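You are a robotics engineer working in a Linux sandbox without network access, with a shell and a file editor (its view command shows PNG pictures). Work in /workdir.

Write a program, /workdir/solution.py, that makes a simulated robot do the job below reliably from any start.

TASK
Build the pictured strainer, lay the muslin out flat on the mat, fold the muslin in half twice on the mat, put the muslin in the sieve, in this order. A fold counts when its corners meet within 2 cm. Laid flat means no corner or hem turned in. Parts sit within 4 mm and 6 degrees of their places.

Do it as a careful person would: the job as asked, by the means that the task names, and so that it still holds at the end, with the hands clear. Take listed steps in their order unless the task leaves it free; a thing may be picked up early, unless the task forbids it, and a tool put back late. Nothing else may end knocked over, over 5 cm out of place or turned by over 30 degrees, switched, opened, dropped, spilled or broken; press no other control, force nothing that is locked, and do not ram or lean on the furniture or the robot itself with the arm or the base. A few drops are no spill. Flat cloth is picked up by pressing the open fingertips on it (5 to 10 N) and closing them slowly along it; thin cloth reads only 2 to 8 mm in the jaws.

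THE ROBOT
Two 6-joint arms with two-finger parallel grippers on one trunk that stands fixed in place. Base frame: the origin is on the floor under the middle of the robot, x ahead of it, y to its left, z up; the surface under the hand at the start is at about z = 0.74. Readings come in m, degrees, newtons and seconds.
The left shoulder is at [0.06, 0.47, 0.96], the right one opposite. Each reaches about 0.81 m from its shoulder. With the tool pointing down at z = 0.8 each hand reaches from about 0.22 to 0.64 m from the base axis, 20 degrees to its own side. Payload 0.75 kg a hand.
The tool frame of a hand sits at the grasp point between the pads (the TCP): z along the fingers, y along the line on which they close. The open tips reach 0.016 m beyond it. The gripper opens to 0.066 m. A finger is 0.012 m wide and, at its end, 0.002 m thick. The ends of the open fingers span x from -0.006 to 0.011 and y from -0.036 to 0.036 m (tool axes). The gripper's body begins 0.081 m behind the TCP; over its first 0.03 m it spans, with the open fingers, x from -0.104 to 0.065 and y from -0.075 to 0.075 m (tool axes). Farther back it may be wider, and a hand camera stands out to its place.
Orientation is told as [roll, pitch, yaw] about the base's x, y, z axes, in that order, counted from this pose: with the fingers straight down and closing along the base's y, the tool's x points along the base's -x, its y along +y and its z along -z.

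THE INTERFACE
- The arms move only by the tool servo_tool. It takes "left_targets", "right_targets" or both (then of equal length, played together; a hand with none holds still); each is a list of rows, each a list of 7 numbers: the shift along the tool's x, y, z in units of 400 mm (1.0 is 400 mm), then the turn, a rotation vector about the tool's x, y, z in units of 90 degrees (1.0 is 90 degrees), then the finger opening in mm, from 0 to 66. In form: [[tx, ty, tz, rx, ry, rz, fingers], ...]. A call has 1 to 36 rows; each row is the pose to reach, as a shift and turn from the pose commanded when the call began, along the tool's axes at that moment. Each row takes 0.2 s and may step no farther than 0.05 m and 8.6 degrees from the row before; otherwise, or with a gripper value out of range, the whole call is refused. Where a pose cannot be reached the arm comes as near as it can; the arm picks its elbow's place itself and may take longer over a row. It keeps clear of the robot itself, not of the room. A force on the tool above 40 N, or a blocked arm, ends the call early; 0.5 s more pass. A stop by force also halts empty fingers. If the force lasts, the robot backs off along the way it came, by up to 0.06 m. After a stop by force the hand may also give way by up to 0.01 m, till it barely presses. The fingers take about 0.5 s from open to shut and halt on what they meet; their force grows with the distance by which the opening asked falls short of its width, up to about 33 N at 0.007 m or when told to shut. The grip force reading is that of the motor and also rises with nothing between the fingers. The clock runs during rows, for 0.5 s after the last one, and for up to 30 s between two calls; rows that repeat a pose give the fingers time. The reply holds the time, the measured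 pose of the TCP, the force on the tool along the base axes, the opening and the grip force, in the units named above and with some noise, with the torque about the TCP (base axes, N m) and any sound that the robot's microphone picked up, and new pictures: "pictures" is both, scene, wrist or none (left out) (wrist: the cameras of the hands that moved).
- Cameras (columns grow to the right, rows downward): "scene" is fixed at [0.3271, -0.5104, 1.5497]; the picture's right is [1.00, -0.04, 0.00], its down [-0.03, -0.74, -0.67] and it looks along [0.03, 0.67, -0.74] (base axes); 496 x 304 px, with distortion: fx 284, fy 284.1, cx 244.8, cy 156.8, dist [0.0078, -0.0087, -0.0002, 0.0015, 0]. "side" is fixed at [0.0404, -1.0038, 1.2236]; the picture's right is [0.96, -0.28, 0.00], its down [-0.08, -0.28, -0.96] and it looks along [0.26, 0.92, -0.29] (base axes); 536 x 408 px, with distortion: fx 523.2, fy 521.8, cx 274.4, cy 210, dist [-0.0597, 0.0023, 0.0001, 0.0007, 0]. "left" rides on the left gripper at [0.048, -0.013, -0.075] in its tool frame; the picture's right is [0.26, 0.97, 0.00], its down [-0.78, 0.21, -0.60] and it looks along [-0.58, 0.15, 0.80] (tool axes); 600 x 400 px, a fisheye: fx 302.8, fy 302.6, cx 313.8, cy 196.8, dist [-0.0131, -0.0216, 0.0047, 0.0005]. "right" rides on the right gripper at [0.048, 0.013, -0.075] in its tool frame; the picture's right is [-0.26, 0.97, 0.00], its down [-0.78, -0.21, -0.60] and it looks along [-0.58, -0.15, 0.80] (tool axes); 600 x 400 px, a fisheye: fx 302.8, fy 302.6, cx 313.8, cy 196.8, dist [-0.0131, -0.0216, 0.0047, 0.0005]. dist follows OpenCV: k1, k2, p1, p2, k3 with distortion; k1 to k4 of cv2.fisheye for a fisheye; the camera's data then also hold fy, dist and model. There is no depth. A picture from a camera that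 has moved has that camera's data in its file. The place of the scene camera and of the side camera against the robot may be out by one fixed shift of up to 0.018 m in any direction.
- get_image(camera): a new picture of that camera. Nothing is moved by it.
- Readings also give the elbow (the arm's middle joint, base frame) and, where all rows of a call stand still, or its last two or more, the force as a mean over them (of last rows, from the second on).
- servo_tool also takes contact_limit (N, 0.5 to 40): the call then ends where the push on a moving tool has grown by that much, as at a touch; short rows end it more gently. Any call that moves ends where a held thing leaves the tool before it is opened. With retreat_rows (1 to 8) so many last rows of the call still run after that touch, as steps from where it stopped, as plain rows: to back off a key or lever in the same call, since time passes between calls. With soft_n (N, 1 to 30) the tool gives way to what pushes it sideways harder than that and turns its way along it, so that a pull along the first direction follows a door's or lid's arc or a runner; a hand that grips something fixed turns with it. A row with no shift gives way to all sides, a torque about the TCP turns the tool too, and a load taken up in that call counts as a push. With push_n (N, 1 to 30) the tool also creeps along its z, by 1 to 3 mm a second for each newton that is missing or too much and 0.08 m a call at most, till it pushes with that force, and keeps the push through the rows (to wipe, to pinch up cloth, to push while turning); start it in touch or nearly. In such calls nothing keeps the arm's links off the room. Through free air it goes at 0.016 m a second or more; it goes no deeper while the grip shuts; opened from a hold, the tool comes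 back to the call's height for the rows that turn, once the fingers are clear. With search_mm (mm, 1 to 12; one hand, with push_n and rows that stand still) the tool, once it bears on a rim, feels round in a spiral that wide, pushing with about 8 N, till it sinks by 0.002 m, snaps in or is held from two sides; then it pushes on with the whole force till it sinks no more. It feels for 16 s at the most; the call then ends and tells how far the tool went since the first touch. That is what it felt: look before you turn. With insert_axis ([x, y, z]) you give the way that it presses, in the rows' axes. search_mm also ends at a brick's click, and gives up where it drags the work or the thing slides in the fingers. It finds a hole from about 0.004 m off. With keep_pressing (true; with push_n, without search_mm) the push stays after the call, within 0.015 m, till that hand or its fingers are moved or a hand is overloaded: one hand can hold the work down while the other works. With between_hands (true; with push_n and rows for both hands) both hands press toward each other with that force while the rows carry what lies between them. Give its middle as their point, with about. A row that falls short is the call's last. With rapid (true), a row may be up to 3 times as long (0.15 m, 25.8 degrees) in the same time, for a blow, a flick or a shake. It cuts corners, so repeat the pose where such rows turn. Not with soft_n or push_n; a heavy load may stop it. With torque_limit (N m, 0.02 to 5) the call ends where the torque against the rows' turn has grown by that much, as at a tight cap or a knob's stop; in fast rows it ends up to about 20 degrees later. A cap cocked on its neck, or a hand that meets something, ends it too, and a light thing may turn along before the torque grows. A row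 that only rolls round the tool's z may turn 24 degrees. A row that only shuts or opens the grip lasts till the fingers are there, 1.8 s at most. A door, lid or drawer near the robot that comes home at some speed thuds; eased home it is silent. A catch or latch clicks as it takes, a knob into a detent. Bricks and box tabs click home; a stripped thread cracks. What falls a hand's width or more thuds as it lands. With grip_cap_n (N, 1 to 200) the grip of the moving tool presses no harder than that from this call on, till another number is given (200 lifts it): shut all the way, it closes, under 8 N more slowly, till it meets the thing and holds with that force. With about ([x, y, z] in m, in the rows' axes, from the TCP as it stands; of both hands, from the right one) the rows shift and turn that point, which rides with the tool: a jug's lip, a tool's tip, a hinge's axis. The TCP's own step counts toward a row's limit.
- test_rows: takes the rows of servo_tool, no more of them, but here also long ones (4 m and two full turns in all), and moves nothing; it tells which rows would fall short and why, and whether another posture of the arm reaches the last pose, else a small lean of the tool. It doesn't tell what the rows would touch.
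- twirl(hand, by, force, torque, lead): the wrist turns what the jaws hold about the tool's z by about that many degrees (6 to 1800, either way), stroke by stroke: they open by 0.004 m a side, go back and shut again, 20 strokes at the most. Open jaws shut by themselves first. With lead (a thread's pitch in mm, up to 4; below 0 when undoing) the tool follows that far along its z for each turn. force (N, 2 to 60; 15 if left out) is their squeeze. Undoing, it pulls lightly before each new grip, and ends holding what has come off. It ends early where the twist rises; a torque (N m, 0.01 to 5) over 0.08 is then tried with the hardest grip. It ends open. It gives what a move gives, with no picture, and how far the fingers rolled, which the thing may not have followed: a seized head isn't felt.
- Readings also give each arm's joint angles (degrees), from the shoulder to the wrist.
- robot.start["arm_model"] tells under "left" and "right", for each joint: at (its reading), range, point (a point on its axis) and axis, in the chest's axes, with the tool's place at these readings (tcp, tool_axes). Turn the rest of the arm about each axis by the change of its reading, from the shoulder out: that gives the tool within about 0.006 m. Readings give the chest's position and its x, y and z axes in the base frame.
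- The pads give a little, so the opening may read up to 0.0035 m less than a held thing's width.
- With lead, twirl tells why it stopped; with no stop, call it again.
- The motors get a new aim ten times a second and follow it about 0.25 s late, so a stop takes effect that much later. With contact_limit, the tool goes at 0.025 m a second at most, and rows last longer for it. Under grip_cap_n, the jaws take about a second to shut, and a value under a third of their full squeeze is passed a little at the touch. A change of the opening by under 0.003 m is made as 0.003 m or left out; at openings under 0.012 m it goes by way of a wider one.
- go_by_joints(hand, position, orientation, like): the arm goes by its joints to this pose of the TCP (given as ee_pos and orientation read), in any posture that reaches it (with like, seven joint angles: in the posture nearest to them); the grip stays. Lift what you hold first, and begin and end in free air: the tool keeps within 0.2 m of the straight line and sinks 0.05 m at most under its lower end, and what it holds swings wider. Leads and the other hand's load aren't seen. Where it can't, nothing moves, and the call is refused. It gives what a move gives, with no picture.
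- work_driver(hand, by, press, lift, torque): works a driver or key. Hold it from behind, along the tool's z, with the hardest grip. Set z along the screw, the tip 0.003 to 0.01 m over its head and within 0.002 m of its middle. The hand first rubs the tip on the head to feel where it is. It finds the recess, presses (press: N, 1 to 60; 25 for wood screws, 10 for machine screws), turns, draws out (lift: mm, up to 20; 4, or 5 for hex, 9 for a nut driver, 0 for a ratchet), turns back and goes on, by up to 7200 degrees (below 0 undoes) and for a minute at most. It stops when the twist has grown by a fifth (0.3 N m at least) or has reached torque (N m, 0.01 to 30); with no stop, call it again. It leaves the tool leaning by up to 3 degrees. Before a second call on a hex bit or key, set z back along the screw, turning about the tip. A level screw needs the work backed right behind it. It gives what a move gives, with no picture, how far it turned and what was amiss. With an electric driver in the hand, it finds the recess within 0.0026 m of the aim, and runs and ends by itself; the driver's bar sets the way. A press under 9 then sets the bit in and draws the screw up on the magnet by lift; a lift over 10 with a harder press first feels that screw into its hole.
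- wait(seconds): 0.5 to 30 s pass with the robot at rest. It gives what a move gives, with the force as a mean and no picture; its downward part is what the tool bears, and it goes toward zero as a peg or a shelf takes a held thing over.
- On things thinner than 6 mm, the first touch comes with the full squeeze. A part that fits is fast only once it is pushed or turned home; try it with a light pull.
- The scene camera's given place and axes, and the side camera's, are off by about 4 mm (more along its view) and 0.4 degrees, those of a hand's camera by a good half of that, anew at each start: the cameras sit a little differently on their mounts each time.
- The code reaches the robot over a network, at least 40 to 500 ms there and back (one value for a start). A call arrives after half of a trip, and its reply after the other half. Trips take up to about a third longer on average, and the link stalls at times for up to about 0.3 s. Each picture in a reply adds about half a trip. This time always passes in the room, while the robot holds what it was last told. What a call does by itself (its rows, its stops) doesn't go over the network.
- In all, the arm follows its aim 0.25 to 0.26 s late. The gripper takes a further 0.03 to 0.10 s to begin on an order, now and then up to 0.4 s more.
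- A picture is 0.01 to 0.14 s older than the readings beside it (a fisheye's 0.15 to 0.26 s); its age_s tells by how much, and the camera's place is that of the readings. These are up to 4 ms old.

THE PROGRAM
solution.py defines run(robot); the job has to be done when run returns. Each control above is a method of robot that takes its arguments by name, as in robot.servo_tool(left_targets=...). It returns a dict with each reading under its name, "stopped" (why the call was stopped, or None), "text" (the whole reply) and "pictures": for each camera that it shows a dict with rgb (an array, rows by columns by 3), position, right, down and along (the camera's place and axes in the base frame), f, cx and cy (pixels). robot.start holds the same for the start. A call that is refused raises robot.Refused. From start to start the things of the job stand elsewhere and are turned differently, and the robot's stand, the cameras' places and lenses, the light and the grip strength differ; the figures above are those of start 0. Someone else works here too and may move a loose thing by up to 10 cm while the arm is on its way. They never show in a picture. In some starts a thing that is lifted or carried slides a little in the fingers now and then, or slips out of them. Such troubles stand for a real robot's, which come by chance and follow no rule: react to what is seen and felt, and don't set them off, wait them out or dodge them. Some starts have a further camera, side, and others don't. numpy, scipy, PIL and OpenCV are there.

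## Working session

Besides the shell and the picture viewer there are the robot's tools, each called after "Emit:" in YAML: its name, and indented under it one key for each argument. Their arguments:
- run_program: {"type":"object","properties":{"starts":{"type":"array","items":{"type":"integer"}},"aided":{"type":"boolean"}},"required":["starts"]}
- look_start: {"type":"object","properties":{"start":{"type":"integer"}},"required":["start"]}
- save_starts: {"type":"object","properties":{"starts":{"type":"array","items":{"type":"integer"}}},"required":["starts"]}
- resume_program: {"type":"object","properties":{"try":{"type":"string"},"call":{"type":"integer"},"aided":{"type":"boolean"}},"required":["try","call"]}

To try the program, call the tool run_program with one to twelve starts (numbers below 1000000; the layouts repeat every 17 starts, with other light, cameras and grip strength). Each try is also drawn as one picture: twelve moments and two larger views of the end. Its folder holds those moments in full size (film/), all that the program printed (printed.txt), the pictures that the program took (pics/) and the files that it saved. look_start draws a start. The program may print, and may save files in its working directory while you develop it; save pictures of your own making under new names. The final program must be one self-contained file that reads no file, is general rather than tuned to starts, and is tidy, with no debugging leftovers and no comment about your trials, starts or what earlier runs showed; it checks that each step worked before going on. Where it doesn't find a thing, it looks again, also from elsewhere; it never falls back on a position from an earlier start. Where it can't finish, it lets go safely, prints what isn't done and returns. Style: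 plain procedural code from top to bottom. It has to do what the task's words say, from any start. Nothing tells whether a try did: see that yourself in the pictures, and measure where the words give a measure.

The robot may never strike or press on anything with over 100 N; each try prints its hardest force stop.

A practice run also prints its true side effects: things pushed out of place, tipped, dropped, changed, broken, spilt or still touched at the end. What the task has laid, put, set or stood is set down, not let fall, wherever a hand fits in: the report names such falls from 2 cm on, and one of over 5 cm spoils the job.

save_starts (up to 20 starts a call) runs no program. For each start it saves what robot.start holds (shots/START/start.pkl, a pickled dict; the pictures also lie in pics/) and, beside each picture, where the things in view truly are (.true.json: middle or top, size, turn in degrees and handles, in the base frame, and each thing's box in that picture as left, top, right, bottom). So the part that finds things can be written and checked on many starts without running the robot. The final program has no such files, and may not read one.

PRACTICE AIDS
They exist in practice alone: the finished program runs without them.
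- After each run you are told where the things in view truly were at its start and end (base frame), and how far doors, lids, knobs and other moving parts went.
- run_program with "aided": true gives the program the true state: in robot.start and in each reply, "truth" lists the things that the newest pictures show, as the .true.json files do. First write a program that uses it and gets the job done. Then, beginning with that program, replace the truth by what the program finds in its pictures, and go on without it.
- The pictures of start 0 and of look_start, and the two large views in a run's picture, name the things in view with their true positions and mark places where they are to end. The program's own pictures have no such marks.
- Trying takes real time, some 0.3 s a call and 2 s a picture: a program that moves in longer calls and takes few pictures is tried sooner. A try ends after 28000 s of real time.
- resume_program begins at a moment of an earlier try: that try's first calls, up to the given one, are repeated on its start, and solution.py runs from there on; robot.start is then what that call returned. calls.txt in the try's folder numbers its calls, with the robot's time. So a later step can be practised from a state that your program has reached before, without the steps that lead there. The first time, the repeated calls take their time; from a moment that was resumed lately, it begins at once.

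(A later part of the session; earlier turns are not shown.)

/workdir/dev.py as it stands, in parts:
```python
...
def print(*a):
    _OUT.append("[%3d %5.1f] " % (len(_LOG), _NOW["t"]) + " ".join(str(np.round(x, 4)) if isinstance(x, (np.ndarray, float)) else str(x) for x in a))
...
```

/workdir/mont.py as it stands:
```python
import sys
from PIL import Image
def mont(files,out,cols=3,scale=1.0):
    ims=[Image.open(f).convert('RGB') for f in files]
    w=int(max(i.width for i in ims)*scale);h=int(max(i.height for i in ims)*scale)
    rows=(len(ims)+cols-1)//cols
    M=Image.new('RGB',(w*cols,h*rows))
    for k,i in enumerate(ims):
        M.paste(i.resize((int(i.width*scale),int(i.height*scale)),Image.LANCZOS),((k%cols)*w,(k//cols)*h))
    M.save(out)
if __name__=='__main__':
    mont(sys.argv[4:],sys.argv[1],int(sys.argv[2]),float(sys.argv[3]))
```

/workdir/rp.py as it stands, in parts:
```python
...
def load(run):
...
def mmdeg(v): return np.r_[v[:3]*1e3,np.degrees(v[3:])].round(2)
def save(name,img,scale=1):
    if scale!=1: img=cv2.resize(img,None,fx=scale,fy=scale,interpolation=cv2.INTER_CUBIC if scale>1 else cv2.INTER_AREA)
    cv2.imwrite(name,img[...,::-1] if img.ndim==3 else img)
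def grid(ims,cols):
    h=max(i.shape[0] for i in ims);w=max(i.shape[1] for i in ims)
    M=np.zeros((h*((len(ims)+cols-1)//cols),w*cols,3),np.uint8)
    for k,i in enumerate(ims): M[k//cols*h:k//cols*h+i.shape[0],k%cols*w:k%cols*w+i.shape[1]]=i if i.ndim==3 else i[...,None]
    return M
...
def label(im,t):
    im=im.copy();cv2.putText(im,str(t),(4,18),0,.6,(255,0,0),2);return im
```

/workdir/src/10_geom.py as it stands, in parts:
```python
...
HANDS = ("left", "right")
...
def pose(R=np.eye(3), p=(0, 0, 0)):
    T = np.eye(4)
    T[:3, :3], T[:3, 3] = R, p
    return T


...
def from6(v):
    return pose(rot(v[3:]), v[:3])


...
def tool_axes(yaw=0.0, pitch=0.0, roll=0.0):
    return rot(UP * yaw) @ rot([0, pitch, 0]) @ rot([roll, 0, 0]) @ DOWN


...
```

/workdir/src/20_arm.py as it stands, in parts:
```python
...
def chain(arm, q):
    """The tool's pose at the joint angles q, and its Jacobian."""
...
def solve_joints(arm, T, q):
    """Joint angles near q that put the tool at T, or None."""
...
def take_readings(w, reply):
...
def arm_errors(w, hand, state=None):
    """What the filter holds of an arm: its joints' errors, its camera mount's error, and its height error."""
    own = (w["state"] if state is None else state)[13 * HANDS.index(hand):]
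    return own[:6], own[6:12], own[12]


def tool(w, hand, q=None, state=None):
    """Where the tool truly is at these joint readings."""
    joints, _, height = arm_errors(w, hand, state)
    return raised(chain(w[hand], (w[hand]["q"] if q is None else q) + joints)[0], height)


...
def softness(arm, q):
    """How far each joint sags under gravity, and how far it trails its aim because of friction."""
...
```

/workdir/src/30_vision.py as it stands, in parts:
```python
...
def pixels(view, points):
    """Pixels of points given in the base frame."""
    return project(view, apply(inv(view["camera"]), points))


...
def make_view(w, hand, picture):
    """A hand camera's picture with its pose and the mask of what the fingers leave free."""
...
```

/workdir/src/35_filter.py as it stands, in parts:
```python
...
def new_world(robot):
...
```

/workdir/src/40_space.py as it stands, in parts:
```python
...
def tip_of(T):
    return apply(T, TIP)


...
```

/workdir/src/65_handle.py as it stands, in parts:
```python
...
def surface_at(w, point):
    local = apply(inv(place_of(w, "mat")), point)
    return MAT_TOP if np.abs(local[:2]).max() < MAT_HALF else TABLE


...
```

```bash
cd /workdir && cat > s1.py <<'E'
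import sys,glob,re
for d in sorted(glob.glob(f'runs/{sys.argv[1]}_start*'),key=lambda d:int(d.split('start')[1])):
    o=[]
    for l in open(d+'/log.txt'):
        n=l[1:4].strip()
        if m:=re.search(r'seen ([\d.]+) .*\]\] ([\d.]+)',l): o.append(f'| {n}: {m[1]}/{m[2]}')
        elif m:=re.search(r'\] plan \S+ (\w+)',l): o.append('hem' if m[1]=='True' else 'two')
        elif 'fold plan' in l: o.append('FOLD')
        elif m:=re.search(r'lifted \[(.*)\]',l): o.append(','.join('%.1f'%(float(x)*1e3) for x in m[1].split(',')))
        elif 'stopped' in l: o.append(f'STOP@{n}')
        elif 'Error' in l: o.append(l.strip()[:30])
    print(d.split('_')[1],' '.join(o))
E
python3 s1.py 010; grep -h -B3 stopped runs/010*/log.txt | cut -c1-170 | head -40; python3 mont.py v/a.png 7 0.55 runs/010_start{1,2,4,9}/map_*.png; ls runs/010_start{1,2,4,9}/map* | wc -l
```

```text
start0 | 5: 0.21/0.22 1.5 | 16: 0.39/0.39 two 0.0,1.5 | 25: 0.39/0.39 two 0.0,1.7 | 34: 0.39/0.38 two 2.0,7.0 | 48: 0.78/0.75 hem 0.0,1.8 | 59: 0.81/0.77 two 1.5,1.8 | 74: 0.66/0.64
start1 | 5: 0.21/0.22 0.0 | 14: 0.22/0.24 2.2 | 25: 0.45/0.43 two STOP@29 2.0,0.1 | 34: 0.46/0.44 two 1.7,1.7 | 48: 0.62/0.6 two 1.4,2.0 | 63: 0.85/0.81 hem STOP@65 1.5,1.0 | 76: 1.00/0.94
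start2 | 5: 0.21/0.22 2.0 | 16: 0.35/0.35 two 2.5,2.0 | 30: 0.64/0.61 hem 2.0,2.0 STOP@41 | 44: 0.98/0.94 two 1.8,2.2 | 58: 0.94/0.9 hem 1.8,0.0 | 67: 0.97/0.92 two STOP@69 1.6,2.1 | 80: 0.98/0.93
start3 | 5: 0.22/0.22 2.0 | 16: 0.38/0.38 two 0.0,2.2 | 25: 0.38/0.37 two STOP@29 1.8,5.7 | 42: 0.42/0.42 two 2.0,2.4 | 58: 0.90/0.85 hem 1.5,1.8 | 71: 0.98/0.92 two 2.0,1.3 | 84: 0.85/0.81
start4 | 5: 0.21/0.22 1.1 | 16: 0.36/0.37 two 1.6,0.0 | 25: 0.35/0.36 two 1.6,0.0 | 34: 0.36/0.36 two 1.6,0.0 | 43: 0.35/0.37 two 1.6,1.6 | 61: 0.50/0.5 hem STOP@65 2.2,1.6 | 74: 1.00/0.96
start5 | 5: 0.21/0.22 1.0 | 16: 0.33/0.32 two 2.2,1.9 | 31: 0.20/0.22 two 1.6,1.9 | 45: 0.45/0.43 two 1.9,1.9 | 62: 0.44/0.43 two 1.6,1.9 | 76: 0.57/0.56 hem 1.3,1.9 | 92: 0.57/0.56
start6 | 5: 0.21/0.22 3.2 | 16: 0.32/0.31 two 2.2,1.8 | 38: 0.28/0.29 two 1.8,2.2 | 56: 0.55/0.53 two 0.0,0.0 STOP@66 | 67: 0.54/0.53 two 2.2,2.5 | 83: 0.71/0.69 two 4.7,0.0 | 94: 0.72/0.69
start7 | 5: 0.20/0.22 7.6 TypeError: 'NoneType' object i
start8 | 5: 0.22/0.22 1.9 | 16: 0.38/0.37 two 1.7,2.0 | 31: 0.44/0.43 two 1.7,2.3 | 45: 0.49/0.48 two STOP@49 1.7,2.2 | 61: 0.49/0.49 two STOP@65 2.2,1.9 | 76: 0.89/0.83 FOLD 1.7,0.8 | 87: 0.47/0.46 FOLD 1.7 | 97: 0.30/0.28
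start9 | 5: 0.21/0.22 1.6 | 16: 0.40/0.38 two 1.8,0.0 STOP@22 | 25: 0.38/0.38 two 1.8,1.4 | 43: 0.60/0.58 hem STOP@47 0.0,1.8 | 52: 0.66/0.64 hem 1.6,1.6 | 65: 1.01/0.95 hem 0.0,0.0 STOP@72 | 74: 1.01/0.95
start10 | 5: 0.21/0.22 3.5 | 17: 0.29/0.31 two 2.0,3.1 | 35: 0.38/0.41 two 2.0,2.0 | 52: 0.56/0.53 two 2.0,2.3 STOP@65 KeyError: 'left'
start11 | 5: 0.20/0.22 2.9 | 16: 0.37/0.34 two 0.0,2.7 | 26: 0.37/0.38 two 2.0,2.7 | 44: 0.62/0.61 hem 2.0,0.0 | 53: 0.58/0.59 two 2.1,2.2 | 67: 0.22/0.32 two 1.5,2.8 | 81: 0.36/0.37
[ 27  89.0] before right [-1.5737  5.4918  2.4257] [ 0.     -0.     25.2149]
[ 28  90.6] pressed left [ 2.9194 -2.4745 -0.4945] [-1.68  1.97  0.82] 0.036
[ 28  90.6] pressed right [-1.9118  5.1769  2.6137] [-0.97 -0.41 11.48] 0.036
[ 29  93.7] stopped: stopped in row 3 (left hand): the held thing left the tool; the commanded pose is now the measured one
--
[ 63 211.3]   cloth seen 0.85 [[0.483, -0.094, 0.745], [0.319, -0.065, 0.748], [0.253, 0.149, 0.76], [0.48, 0.143, 0.745]] 0.81 0.769 [0.167 0.224 0.228 0.237]
[ 63 211.3] quad 0.0137 [0.2183 0.2217 0.2002 0.2455]
[ 63 211.3] plan 5.4147 True 0.2208 [-87.0899  92.9101]
[ 65 219.5] stopped: stopped in row 5 (right hand): the force on the tool passed its limit at 40 N (the readings are from after the stop); the commanded pose is now the m
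--
[ 62 207.1]   cloth down [[0.405, 0.033, 0.746], [0.436, -0.074, 0.767], [0.269, -0.085, 0.744], [0.309, 0.145, 0.751]] 0.53 0.773 [0.113 0.169 0.234 0.148]
[ 64 209.8]   cloth  [[0.405, 0.034, 0.745], [0.435, -0.073, 0.767], [0.275, -0.07, 0.745], [0.314, 0.145, 0.745]] 0.52 0.773 [0.113 0.162 0.219 0.144]
[ 64 209.8] checkpoint 4
[ 65 211.0] stopped: stopped in row 3 (left hand): the force on the tool passed its limit at 50 N (the readings are from after the stop); the commanded pose is now the me
--
[ 37 138.1] stretch 0.2182 -3.3 [-2.1  1.4 -1.1] [-2.1 -1.4 -1.8] 0.002 0.002
[ 38 140.6] stretch 0.2332 3.4 [ 3.3 -4.7  1.3] [2.4 2.5 0.6] 0.002 0.002
[ 39 142.8] stretch 0.2482 10.0 [ 1.1 -5.5  0.3] [0.5 2.6 0.4] 0.002 0.002
[ 41 149.0] stopped: stopped in row 26 (left hand): the held thing left the tool; the commanded pose is now the measured one
--
[ 67 235.8]   cloth seen 0.97 [[0.323, 0.191, 0.755], [0.26, -0.01, 0.767], [0.439, -0.125, 0.747], [0.506, 0.09, 0.744]] 0.92 0.767 [0.211 0.214 0.225 0.209]
[ 67 235.8] quad 0.0165 [0.2506 0.2081 0.2455 0.2554]
[ 67 235.8] plan 1.9354 False 0.2289 [-108.5114   71.4886]
[ 69 244.5] stopped: stopped in row 6 (right hand): the force on the tool passed its limit at 40 N (the readings are from after the stop); the commanded pose is now the m
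--
[ 27 102.9] before right [-6.1467 -5.2511  0.4122] [  0.      -0.     106.3766]
[ 28 104.4] pressed left [-1.7551 -1.4954 -2.3356] [-2.48  2.1   7.02] 0.0398
[ 28 104.4] pressed right [-6.5716 -5.4655  0.6176] [-6.04 -4.2  12.43] 0.0387
[ 29 105.8] stopped: stopped in row 2 (left hand): the held thing left the tool; the commanded pose is now the measured one
--
[ 63 202.7] before right [ 0.7873 -1.9779  5.4704] [  0.      -0.     -15.4605]
[ 64 204.1] pressed left [-0.7299  1.5146  1.1814] [-1.66  1.81 11.31] 0.0359
[ 64 204.1] pressed right [-0.9714 -4.3598  6.4338] [-2.3  -6.63 12.18] 0.0359
[ 65 205.5] stopped: stopped in row 3 (left hand): the held thing left the tool; the commanded pose is now the measured one
--
[ 64 227.9] TIGHT 0.017
[ 65 230.0] observe mat left True 64 1.0 25.3 [0.3976 0.0568 0.744  0.0146]
[ 65 230.0] observe mat right True 63 1.0 0.6 [0.3977 0.0569 0.744  0.0146]
[ 66 233.2] stopped: stopped in row 9 (right hand): the force on the tool passed its limit at 47 N (the readings are from after the stop); the commanded pose is now the m
--
28
```

View /workdir/v/a.png

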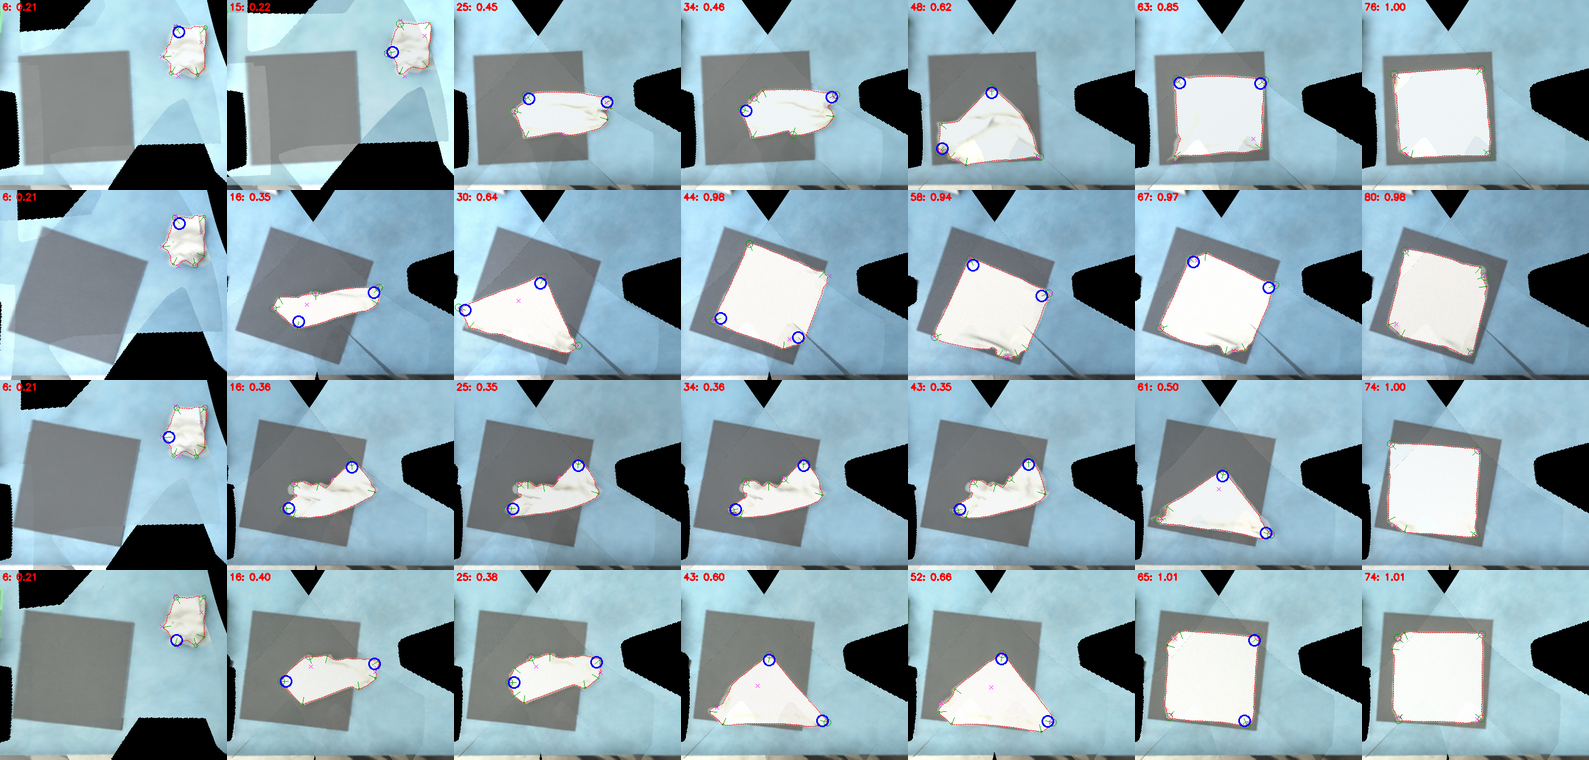

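```bash
cd /workdir && cat > z1.py <<'E'
exec(open('rp.py').read())
def corner_crops(run,upto=None,size=28,sc=4):
    s,L=load(run);out=[]
    rs=[(k,l[2]) for k,l in enumerate(L[:upto]) if any(c in l[2].get('pictures',{}) for c in HANDS)]
    k,r=rs[-1];t=[t for t in r['truth'] if t['name']=='muslin'][0]
    ck=pickle.load(open(sorted(f for f in glob.glob(glob.glob(f'runs/{run}')[0]+'/ck_*'))[-1],'rb'));take_readings(ck,r)
    for h in HANDS:
        if h not in r['pictures']: continue
        v=make_view(ck,h,r['pictures'][h])
        for c in t['own_corners']:
            u=pixels(v,np.array(c));im=cv2.getRectSubPix(v['rgb'],(2*size,2*size),tuple(map(float,u)))
            out.append(label(cv2.resize(im,None,fx=sc*.8,fy=sc*.8,interpolation=cv2.INTER_CUBIC),'%s %d'%(h[0],round(c[2]*1e3)-745)))
    return out
if __name__=='__main__':
    save('v/a.png',grid(sum([corner_crops(a.split(':')[0],int(a.split(':')[1]) if ':' in a else None) for a in sys.argv[1:]],[]),8))
E
python3 z1.py 010_start1 010_start4 010_start9 010_start2:44 010_start3:71; for s in 1:65 2:69 6:66 9:72 9:22 10:65; do python3 - $s <<'E'
exec(open('rp.py').read())
a,n=sys.argv[1].split(':');s,L=load('010_start'+a+'/' if 0 else 'runs/010_start'+a);n=int(n)
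for k in (n-2,n-1):
    nm,kw,r=L[k];print(a,k,{x:(len(y) if isinstance(y,list) else y) for x,y in kw.items()},r['stopped'] and r['stopped'][:70],r['left_ee_pos'],r['right_ee_pos'],r['left_wrist_force'],r['right_wrist_force'],r['left_orientation'],r['right_orientation'])
E
done
```

```text
1 63 {'left_targets': 26, 'right_targets': 26, 'pictures': 'none'} None [0.4706, 0.1453, 0.7603] [0.4706, -0.0903, 0.7612] [-1.6, 1.8, 1.5] [-5.9, -5.7, 7.5] [-0.2, 2.7, -45.6] [-2.5, 1.9, 39.0]
1 64 {'left_targets': 6, 'right_targets': 6, 'pictures': 'none'} stopped in row 5 (right hand): the force on the tool passed its limit  [0.472, 0.1439, 0.76] [0.4737, -0.0868, 0.7612] [-1.7, 1.9, 7.7] [-2.0, -1.7, 1.5] [-0.1, 2.2, -45.8] [-2.2, 0.9, 39.1]
2 67 {'left_targets': 28, 'right_targets': 28, 'pictures': 'none'} None [0.5056, 0.1011, 0.7603] [0.4316, -0.1167, 0.7628] [-0.4, 0.0, 8.8] [-3.8, -3.6, 1.5] [0.4, 0.2, -40.3] [-0.2, 3.2, 20.0]
2 68 {'left_targets': 6, 'right_targets': 6, 'pictures': 'none'} stopped in row 6 (right hand): the force on the tool passed its limit  [0.5091, 0.0986, 0.7604] [0.4365, -0.1113, 0.7615] [1.6, -0.2, 6.6] [1.4, 1.0, 0.8] [0.5, -0.7, -40.9] [0.5, 1.8, 20.3]
6 64 {'left_targets': 22, 'right_targets': 22, 'pictures': 'wrist'} None [0.2934, 0.2132, 0.8299] [0.3917, -0.0059, 0.853] [-1.1, 0.5, 1.8] [5.0, 5.9, -0.4] [-6.6, 40.3, -148.5] [4.6, 4.9, 74.2]
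6 65 {'left_targets': 31, 'right_targets': 31, 'pictures': 'wrist'} stopped in row 9 (right hand): the force on the tool passed its limit  [0.2935, 0.2124, 0.8292] [0.4007, 0.0063, 0.7741] [0.4, -1.1, 0.0] [-2.5, -2.9, 4.8] [-6.2, 40.1, -148.3] [24.5, 14.7, 23.0]
9 70 {'left_targets': 6, 'right_targets': 6, 'pictures': 'none'} None [0.2788, -0.0376, 0.7601] [0.5047, -0.0833, 0.7608] [-4.3, 6.6, 9.9] [-12.7, -11.7, 16.5] [0.1, 2.3, -64.1] [1.1, -5.6, 39.9]
9 71 {'left_targets': 3, 'right_targets': 3, 'pictures': 'none'} stopped in row 1 (right hand): the force on the tool passed its limit  [0.2787, -0.0376, 0.7604] [0.5075, -0.0836, 0.7609] [-0.6, 0.5, 1.4] [0.4, 1.1, 1.8] [0.1, 2.3, -64.1] [0.7, -6.2, 39.9]
9 20 {'left_targets': 7, 'right_targets': 7, 'pictures': 'none'} None [0.3983, 0.0979, 0.7786] [0.4362, -0.1534, 0.7769] [2.6, -3.6, -0.3] [0.1, 1.0, 0.1] [0.5, 0.2, 2.0] [1.8, 4.5, 34.4]
9 21 {'left_targets': 6, 'right_targets': 6, 'pictures': 'none'} stopped in row 5 (right hand): the force on the tool passed its limit  [0.3966, 0.1044, 0.7611] [0.4353, -0.1567, 0.7575] [-2.9, 1.5, 6.7] [-1.1, 0.0, 3.3] [1.8, 0.8, 2.3] [1.0, 5.0, 34.4]
10 63 {'left_targets': 8, 'right_targets': 8, 'pictures': 'none'} None [0.298, 0.1356, 0.7641] [0.2558, -0.0656, 0.759] [0.3, -3.7, 15.1] [-0.6, 1.5, 6.7] [0.4, -9.4, 71.6] [-1.2, -0.1, 83.4]
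10 64 {'left_targets': 36, 'right_targets': 36, 'pictures': 'none'} stopped in row 3 (left hand): the force on the tool passed its limit a [0.301, 0.1316, 0.7621] [0.2462, -0.0628, 0.7598] [-2.4, 2.2, 6.6] [-2.8, -1.2, 7.0] [-1.0, -8.7, 72.8] [-0.4, 0.1, 83.6]
```

View /workdir/v/a.png

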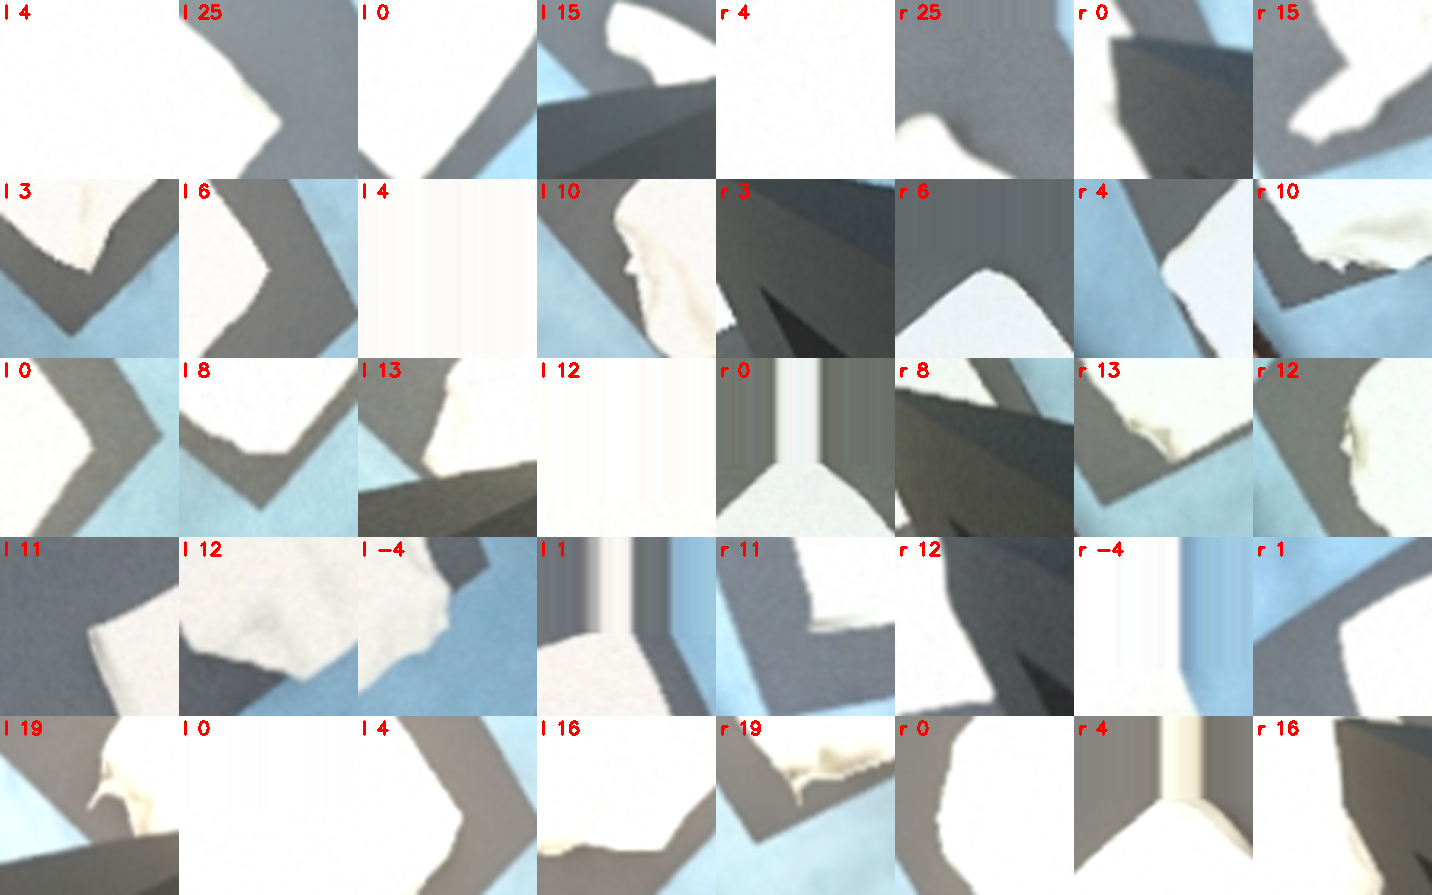

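```bash
cd /workdir && python3 - <<'E'
exec(open('rp.py').read())
s,L=load('runs/010_start9')
for k in (66,67,68,69,70,71):
    nm,kw,r=L[k];print(k,{x:(len(y) if isinstance(y,list) else y) for x,y in kw.items()},r['t'],r['right_ee_pos'],r['right_wrist_force'],r['right_opening'],r['right_grasp_force'])
print(L[68][2]['text'][:1500]);print(L[69][2]['text'][:400]); print([k for k in L[68][2]])
E
sed -n '/checkpoint 5/,$p' runs/010_start9/log.txt | cut -c1-190
```

```text
66 {'left_targets': 7, 'right_targets': 7, 'pictures': 'none'} 216.2 [0.5051, -0.0825, 0.7615] [-8.4, -8.2, 21.0] 0.0357 0.1
67 {'left_targets': 4, 'right_targets': 4, 'push_n': 9.0, 'pictures': 'none'} 217.7 [0.5047, -0.0829, 0.7618] [3.4, 1.5, 10.1] 0.0357 0.1
68 {'left_targets': 6, 'right_targets': 6, 'push_n': 9.0, 'pictures': 'none'} 225.9 [0.5037, -0.0782, 0.7619] [-2.8, -1.2, 11.0] 0.0 9.1
69 {'left_targets': 7, 'right_targets': 7, 'pictures': 'none'} 227.9 [0.4989, -0.0844, 0.7724] [-1.6, -0.5, -0.9] 0.0 8.0
70 {'left_targets': 6, 'right_targets': 6, 'pictures': 'none'} 229.7 [0.5047, -0.0833, 0.7608] [-12.7, -11.7, 16.5] 0.0 8.4
71 {'left_targets': 3, 'right_targets': 3, 'pictures': 'none'} 231.8 [0.5075, -0.0836, 0.7609] [0.4, 1.1, 1.8] 0.0099 0.1
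t: 225.9
left_ee_pos: [0.282, -0.0383, 0.7614]
left_orientation: [0.5, -0.8, -63.9]
left_wrist_force: [2.2, 4.2, 6.3]
left_mean force: [1.59, 1.95, 10.45]
left_wrist_torque: [-0.01, -0.05, -0.02]
left_opening: 0.0
left_grasp_force: 23.0
left_joint angles: [66.6, 54.6, 0.0, 59.8, -0.6, 64.9, 3.0]
left_elbow: [0.171, 0.2141, 1.0851]
right_ee_pos: [0.5037, -0.0782, 0.7619]
right_orientation: [1.3, -7.4, 39.6]
right_wrist_force: [-2.8, -1.2, 11.0]
right_mean force: [0.15, 2.01, 9.95]
right_wrist_torque: [-0.05, 0.09, 0.01]
right_opening: 0.0
right_grasp_force: 9.1
right_joint angles: [41.1, 58.1, 0.0, 52.9, 1.2, 61.5, 0.8]
right_elbow: [0.2758, -0.282, 1.068]
left joints allow a turn about the tool's z of: [170.0, -170.0]
right joints allow a turn about the tool's z of: [170.0, -170.0]
chest position: [-0.0003, -0.0001, 0.9599]
chest axes: [[1.0, 0.0, 0.0003], [0.0, 1.0, -0.0001], [-0.0003, 0.0001, 1.0]]
stops so far: 1, the hardest at 43 N
t: 227.9
left_ee_pos: [0.2758, -0.0347, 0.7817]
left_orientation: [0.3, 0.8, -63.9]
left_wrist_force: [1.6, -3.5, -1.1]
left_wrist_torque: [0.01, 0.04, 0.04]
left_opening: 0.0
left_grasp_force: 22.8
left_joint angles: [67.0, 52.5, 0.0, 59.8, -0.3, 68.5, 3.2]
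left_elbow: [0.167, 0.218, 1.0948]
right_ee_pos: [0.4989, -0.0844, 0.7724]
right_orientation: [0.8, -4.7, 39.7]
right_wrist_force: [-1.6, -0.
['stopped', 'text', 't', 'left_ee_pos', 'left_orientation', 'left_wrist_force', 'left_mean force', 'left_wrist_torque', 'left_opening', 'left_grasp_force', 'left_joint angles', 'left_elbow', 'right_ee_pos', 'right_orientation', 'right_wrist_force', 'right_mean force', 'right_wrist_torque', 'right_opening', 'right_grasp_force', 'right_joint angles', 'right_elbow', "left joints allow a turn about the tool's z of", "right joints allow a turn about the tool's z of", 'chest position', 'chest axes', 'stops so far', 'truth', 'pictures']
[ 64 204.5] checkpoint 5
[ 65 208.1] observe mat left True 80 1.0 0.5 [ 0.4243  0.059   0.744  -0.1141]
[ 65 208.1] observe mat right True 92 1.0 1.0 [ 0.4244  0.059   0.744  -0.1138]
[ 65 208.1]   cloth seen 1.01 [[0.515, -0.077, 0.745], [0.279, -0.047, 0.752], [0.303, 0.16, 0.757], [0.511, 0.15, 0.757]] 0.95 0.758 [0.238 0.208 0.208 0.227]
[ 65 208.1] quad 0.0147 [0.241  0.2432 0.2426 0.2412]
[ 65 208.1] plan 4.6644 True 0.2232 [-96.5223 -96.5223]
[ 67 216.2] before left [-13.2165  -1.4443   0.7418] [  0.      -0.     -64.9267]
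[ 67 216.2] before right [ 0.7191 -4.4829  7.8944] [ 6.4512 -7.6408 40.175 ]
[ 68 217.7] pressed left [-13.4182  -1.5427   0.8422] [-2.92  3.07  9.12] 0.0352
[ 68 217.7] pressed right [ 0.3109 -4.8847  8.1965] [-2.49 -3.35 15.14] 0.0357
[ 69 225.9] pressed left [-6.7211  0.714   0.6395] [ 1.59  1.95 10.45] 0.0
[ 69 225.9] pressed right [-0.7444  0.0516  8.4146] [0.15 2.01 9.95] 0.0
[ 70 227.9] lifted [0.0, 0.0]
[ 70 227.9]   cloth pinched [[0.516, -0.076, 0.745], [0.285, -0.052, 0.752], [0.3, 0.16, 0.758], [0.511, 0.151, 0.757]] 0.96 0.759 [0.232 0.213 0.211 0.227]
[ 72 231.8] stopped: stopped in row 1 (right hand): the force on the tool passed its limit at 40 N (the readings are from after the stop); the commanded pose is now the measured one
[ 73 234.1]   cloth  [[0.523, -0.069, 0.745], [0.291, -0.056, 0.753], [0.297, 0.156, 0.758], [0.508, 0.156, 0.757]] 0.95 0.759 [0.233 0.212 0.211 0.226]
[ 73 234.1] checkpoint 6
[ 74 239.2] observe mat left False 21 0.26 -1 [ 0.4244  0.059   0.744  -0.1138]
[ 74 239.2] observe mat right False 30 0.32 -1 [ 0.4244  0.059   0.744  -0.1138]
[ 74 239.2]   cloth seen 1.01 [[0.523, -0.069, 0.745], [0.291, -0.056, 0.753], [0.297, 0.156, 0.758], [0.508, 0.156, 0.757]] 0.95 0.759 [0.233 0.212 0.211 0.226]
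[ 74 239.2] quad 0.0131 [0.2422 0.241  0.2461 0.2421]
```

```bash
cd /workdir && cat > k1.py <<'E'
exec(open('rp.py').read())
class R: pass
rows=[]
for d in glob.glob('runs/00[5789]*')+glob.glob('runs/010*'):
    s,L=pickle.load(open(d+'/log.pkl','rb'));r=R();r.start=s;w=new_world(r);aim={h:None for h in HANDS}
    for nm,kw,r in L:
        if 'refused' in r or nm=='get_image': continue
        take_readings(w,r)
        if nm=='go_by_joints':
            ro,p,y=np.radians(kw['orientation']);aim[kw['hand']]=pose(tool_axes(y,p,ro),kw['position'])
        elif nm=='servo_tool':
            for h in HANDS:
                if h+'_targets' in kw and aim[h] is not None:
                    v=np.array(kw[h+'_targets'][-1]);aim[h]=aim[h]@from6(np.r_[v[:3]*.4,v[3:6]*np.pi/2])
                    if r['stopped'] or 'push_n' in kw or 'out of reach' in r['text']: aim[h]=None
        for h in HANDS:
            if aim[h] is not None and (h+'_targets' in kw or kw.get('hand')==h):
                a=w[h];qa=solve_joints(a,aim[h],a['q'])
                if qa is None: continue
                J=chain(a,a['q'])[1];tau=J.T@np.r_[a['force'],r[h+'_wrist_torque']]
                rows.append(np.r_[np.degrees(qa-a['q']),tau,np.degrees(softness(a,a['q'])[0]),h=='left',int(d.split('start')[1]),h+'_mean force' in r])
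D=np.array(rows);print(len(D))
for j in range(6):
    A=np.c_[D[:,6+j],D[:,12+j],np.ones(len(D))];c=np.linalg.lstsq(A,D[:,j],rcond=None)[0]
    print(j,c,'res',(D[:,j]-A@c).std().round(3),'sd',D[:,j].std().round(3),'tau sd',D[:,6+j].std().round(2))
for h in (0,1):
  for st in (0,1,2,3,6):
    E=D[(D[:,18]==h)&(D[:,19]==st)];o=[]
    for j in range(3):
        A=np.c_[E[:,6+j],E[:,12+j],np.ones(len(E))];c=np.linalg.lstsq(A,E[:,j],rcond=None)[0];o+=[*c,(E[:,j]-A@c).std()]
    print(h,st,len(E),np.round(o,2))
E
python3 k1.py; grep -h "pressed" runs/010*/log.txt | awk '{print $0}' | python3 -c "
import sys,re,numpy as np
D={'left':[],'right':[]}
for l in sys.stdin:
    m=re.search(r'pressed (\w+) \[(.*?)\] \[(.*?)\] (\S+)',l)
    if float(m[4])<.01: D[m[1]].append(float(m[2].split()[2]))
for h in D: print(h,np.percentile(D[h],[5,25,50,75,95]))"
```

```text
477
0 [-0.0611  0.      0.0009] res 0.107 sd 0.108 tau sd 0.25
1 [-0.1834 -0.8486 -0.0904] res 0.238 sd 0.441 tau sd 0.97
2 [-0.0877 -0.0767 -0.3069] res 0.28 sd 0.288 tau sd 0.75
3 [-0.2978  0.      0.0166] res 0.163 sd 0.166 tau sd 0.11
4 [-0.1915 -0.0028 -0.0568] res 0.224 sd 0.237 tau sd 0.4
5 [-0.9728  0.      0.0089] res 0.186 sd 0.188 tau sd 0.02
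0 0 33 [-0.1   0.    0.    0.1  -0.1  -0.91 -0.07  0.28  0.05 -0.06 -0.26  0.65]
0 1 25 [-0.09  0.   -0.    0.12  0.1  -1.16  0.25  0.13  0.05 -0.08 -0.32  0.25]
0 2 17 [ 0.04  0.   -0.02  0.06 -0.18 -0.61 -0.31  0.22 -0.07 -0.08 -0.32  0.13]
0 3 33 [-0.06  0.   -0.03  0.08  0.06 -0.83 -0.26  0.12 -0.18 -0.09 -0.35  0.2 ]
0 6 20 [-0.12  0.   -0.02  0.09 -0.27 -0.88 -0.05  0.26 -0.17 -0.1  -0.4   0.31]
1 0 22 [ 0.15  0.   -0.05  0.1  -0.17 -0.68 -0.31  0.13  0.15 -0.08 -0.32  0.17]
1 1 23 [-0.09  0.    0.01  0.09 -0.15 -0.39 -0.48  0.21 -0.14 -0.07 -0.3   0.15]
1 2 21 [ 0.03  0.    0.01  0.07 -0.02 -0.56 -0.46  0.1  -0.09 -0.07 -0.28  0.12]
1 3 21 [-0.06  0.    0.02  0.09  0.12 -0.78 -0.19  0.09 -0.19 -0.08 -0.33  0.15]
1 6 82 [-0.06  0.   -0.01  0.1  -0.26 -0.94  0.07  0.27 -0.07 -0.06 -0.25  0.23]
left [-2.34839  -0.839975 -0.16195   0.60545   1.703785]
right [1.28697 2.8246  4.5223  5.58925 9.07085]
```

```bash
cd /workdir && cat > k2.py <<'E'
exec(open('rp.py').read())
import re
D=[]
for d in sorted(glob.glob('runs/010*')):
    s,L=pickle.load(open(d+'/log.pkl','rb'));ck=pickle.load(open(sorted(glob.glob(d+'/ck_*'))[-1],'rb'));o={h:[] for h in HANDS}
    for l in open(d+'/log.txt'):
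        m=re.search(r'\[ *(\d+).*pressed (\w+) \[(.*?)\] \[(.*?)\] (\S+)',l)
        if m and float(m[5])<.0026:
            r=L[int(m[1])-1][2];take_readings(ck,r);h=m[2];T=tool(ck,h);p=tip_of(T)
            reach=np.linalg.norm((p-ck[h]['points'][1])[:2]);z=(p[2]-surface_at(ck,p))*1e3;o[h].append('%.2f:%.1f'%(reach,z))
    for h in HANDS: print(d[10:],h[0],mmdeg(np.r_[arm_errors(ck,h)[1][:3],arm_errors(ck,h)[0][[1,2,4]]]),round(arm_errors(ck,h)[2]*1e3,1),*o[h])
E
python3 k2.py
```

```text
tart0 l [ 0.63  0.2  -1.43  0.17 -0.58  1.43] -1.7 0.56:0.5 0.56:0.2 0.54:0.5 0.52:0.7 0.44:0.3
tart0 r [-1.13 -1.25  0.13 -0.14 -0.35 -0.84] -1.2 0.61:7.9 0.49:3.8 0.50:3.9 0.55:4.7
tart1 l [ 0.23 -2.75 -0.59 -0.35  0.15 -0.92] -2.9 0.52:1.0 0.39:1.0
tart1 r [-1.36 -1.76 -1.08 -0.54  0.55 -1.27] -0.6 0.61:6.6 0.57:4.5 0.63:6.4 0.57:3.4
tart10 l [ 2.01  2.3  -3.    0.23 -0.25  0.48] -2.0 0.61:1.1 0.44:-0.3
tart10 r [ 0.28  1.93 -0.87 -0.23 -0.4   2.37] -2.6 0.51:4.3 0.45:2.4
tart11 l [ 0.84 -0.08 -2.68 -0.65 -0.12 -1.52] -8.9 0.60:1.5 0.61:2.6 0.59:1.4 0.42:-1.3 0.67:4.0
tart11 r [ 2.96 -0.79 -5.09  0.09  0.08  0.76] 4.0 0.43:7.8 0.63:7.9
tart2 l [-0.82 -0.7  -2.11  0.19 -0.02  0.61] 1.5 0.39:6.5 0.44:1.6 0.58:2.3 0.58:1.5
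tart2 r [ 1.74 -1.51 -1.67 -0.52  0.37 -1.46] 1.1 0.62:8.9 0.48:6.2 0.50:6.6 0.53:6.4
tart3 l [ 3.11  0.17  1.21  0.36 -0.93  2.59] -2.4 0.56:-0.7 0.60:-0.7 0.58:0.8 0.56:-0.7
tart3 r [ 0.85  1.62  2.37  0.49 -0.81  2.02] 0.3 0.57:1.8 0.60:3.4
tart4 l [ 1.14 -1.66 -4.25  0.22 -0.07  0.98] 1.6 0.48:2.6 0.47:2.7 0.46:2.5 0.45:2.3
tart4 r [-0.   -1.52 -0.97 -0.24  0.03  1.21] 1.4 0.56:6.2 0.56:5.1 0.56:5.2 0.56:5.2 0.57:5.0
tart5 l [ 2.14  1.07 -2.1  -0.24 -0.31  0.11] -3.6 0.60:2.9 0.42:0.8 0.47:1.3 0.51:1.2 0.45:0.4
tart5 r [-0.06  1.64  4.44  0.18 -0.39  2.18] 1.8 0.56:5.5 0.45:5.6 0.45:5.8 0.44:5.7 0.63:6.6
tart6 l [-1.39  1.41 -8.19 -0.23 -0.03 -2.61] -6.6 0.60:3.1 0.48:-0.5 0.37:64.6 0.39:2.2
tart6 r [ 0.27 -0.35 -1.84 -0.03  0.24 -0.27] 0.9 0.55:7.8 0.45:4.4 0.59:52.9 0.62:4.3 0.50:3.1
tart7 l [-2.2  -2.12  0.43  0.09 -0.71  2.8 ] -2.5
tart7 r [-1.3   3.45  1.49  0.14 -0.26  2.26] 2.2
tart8 l [-1.11  0.35 -4.08  0.33 -0.47 -0.41] -3.1 0.47:0.6 0.56:0.5 0.47:-0.4 0.39:0.6
tart8 r [ 0.1  -0.38 -2.23  0.07 -0.08  1.76] 4.3 0.52:8.1 0.47:6.3 0.41:9.2 0.62:8.3
tart9 l [ 1.25  0.35 -0.73 -0.23 -0.01 -0.51] -3.0 0.51:1.2 0.51:1.1 0.56:1.6
tart9 r [-0.85 -3.28 -3.68 -0.76  0.82 -2.93] 2.7 0.50:9.8 0.52:9.7 0.42:8.7 0.60:10.5
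```

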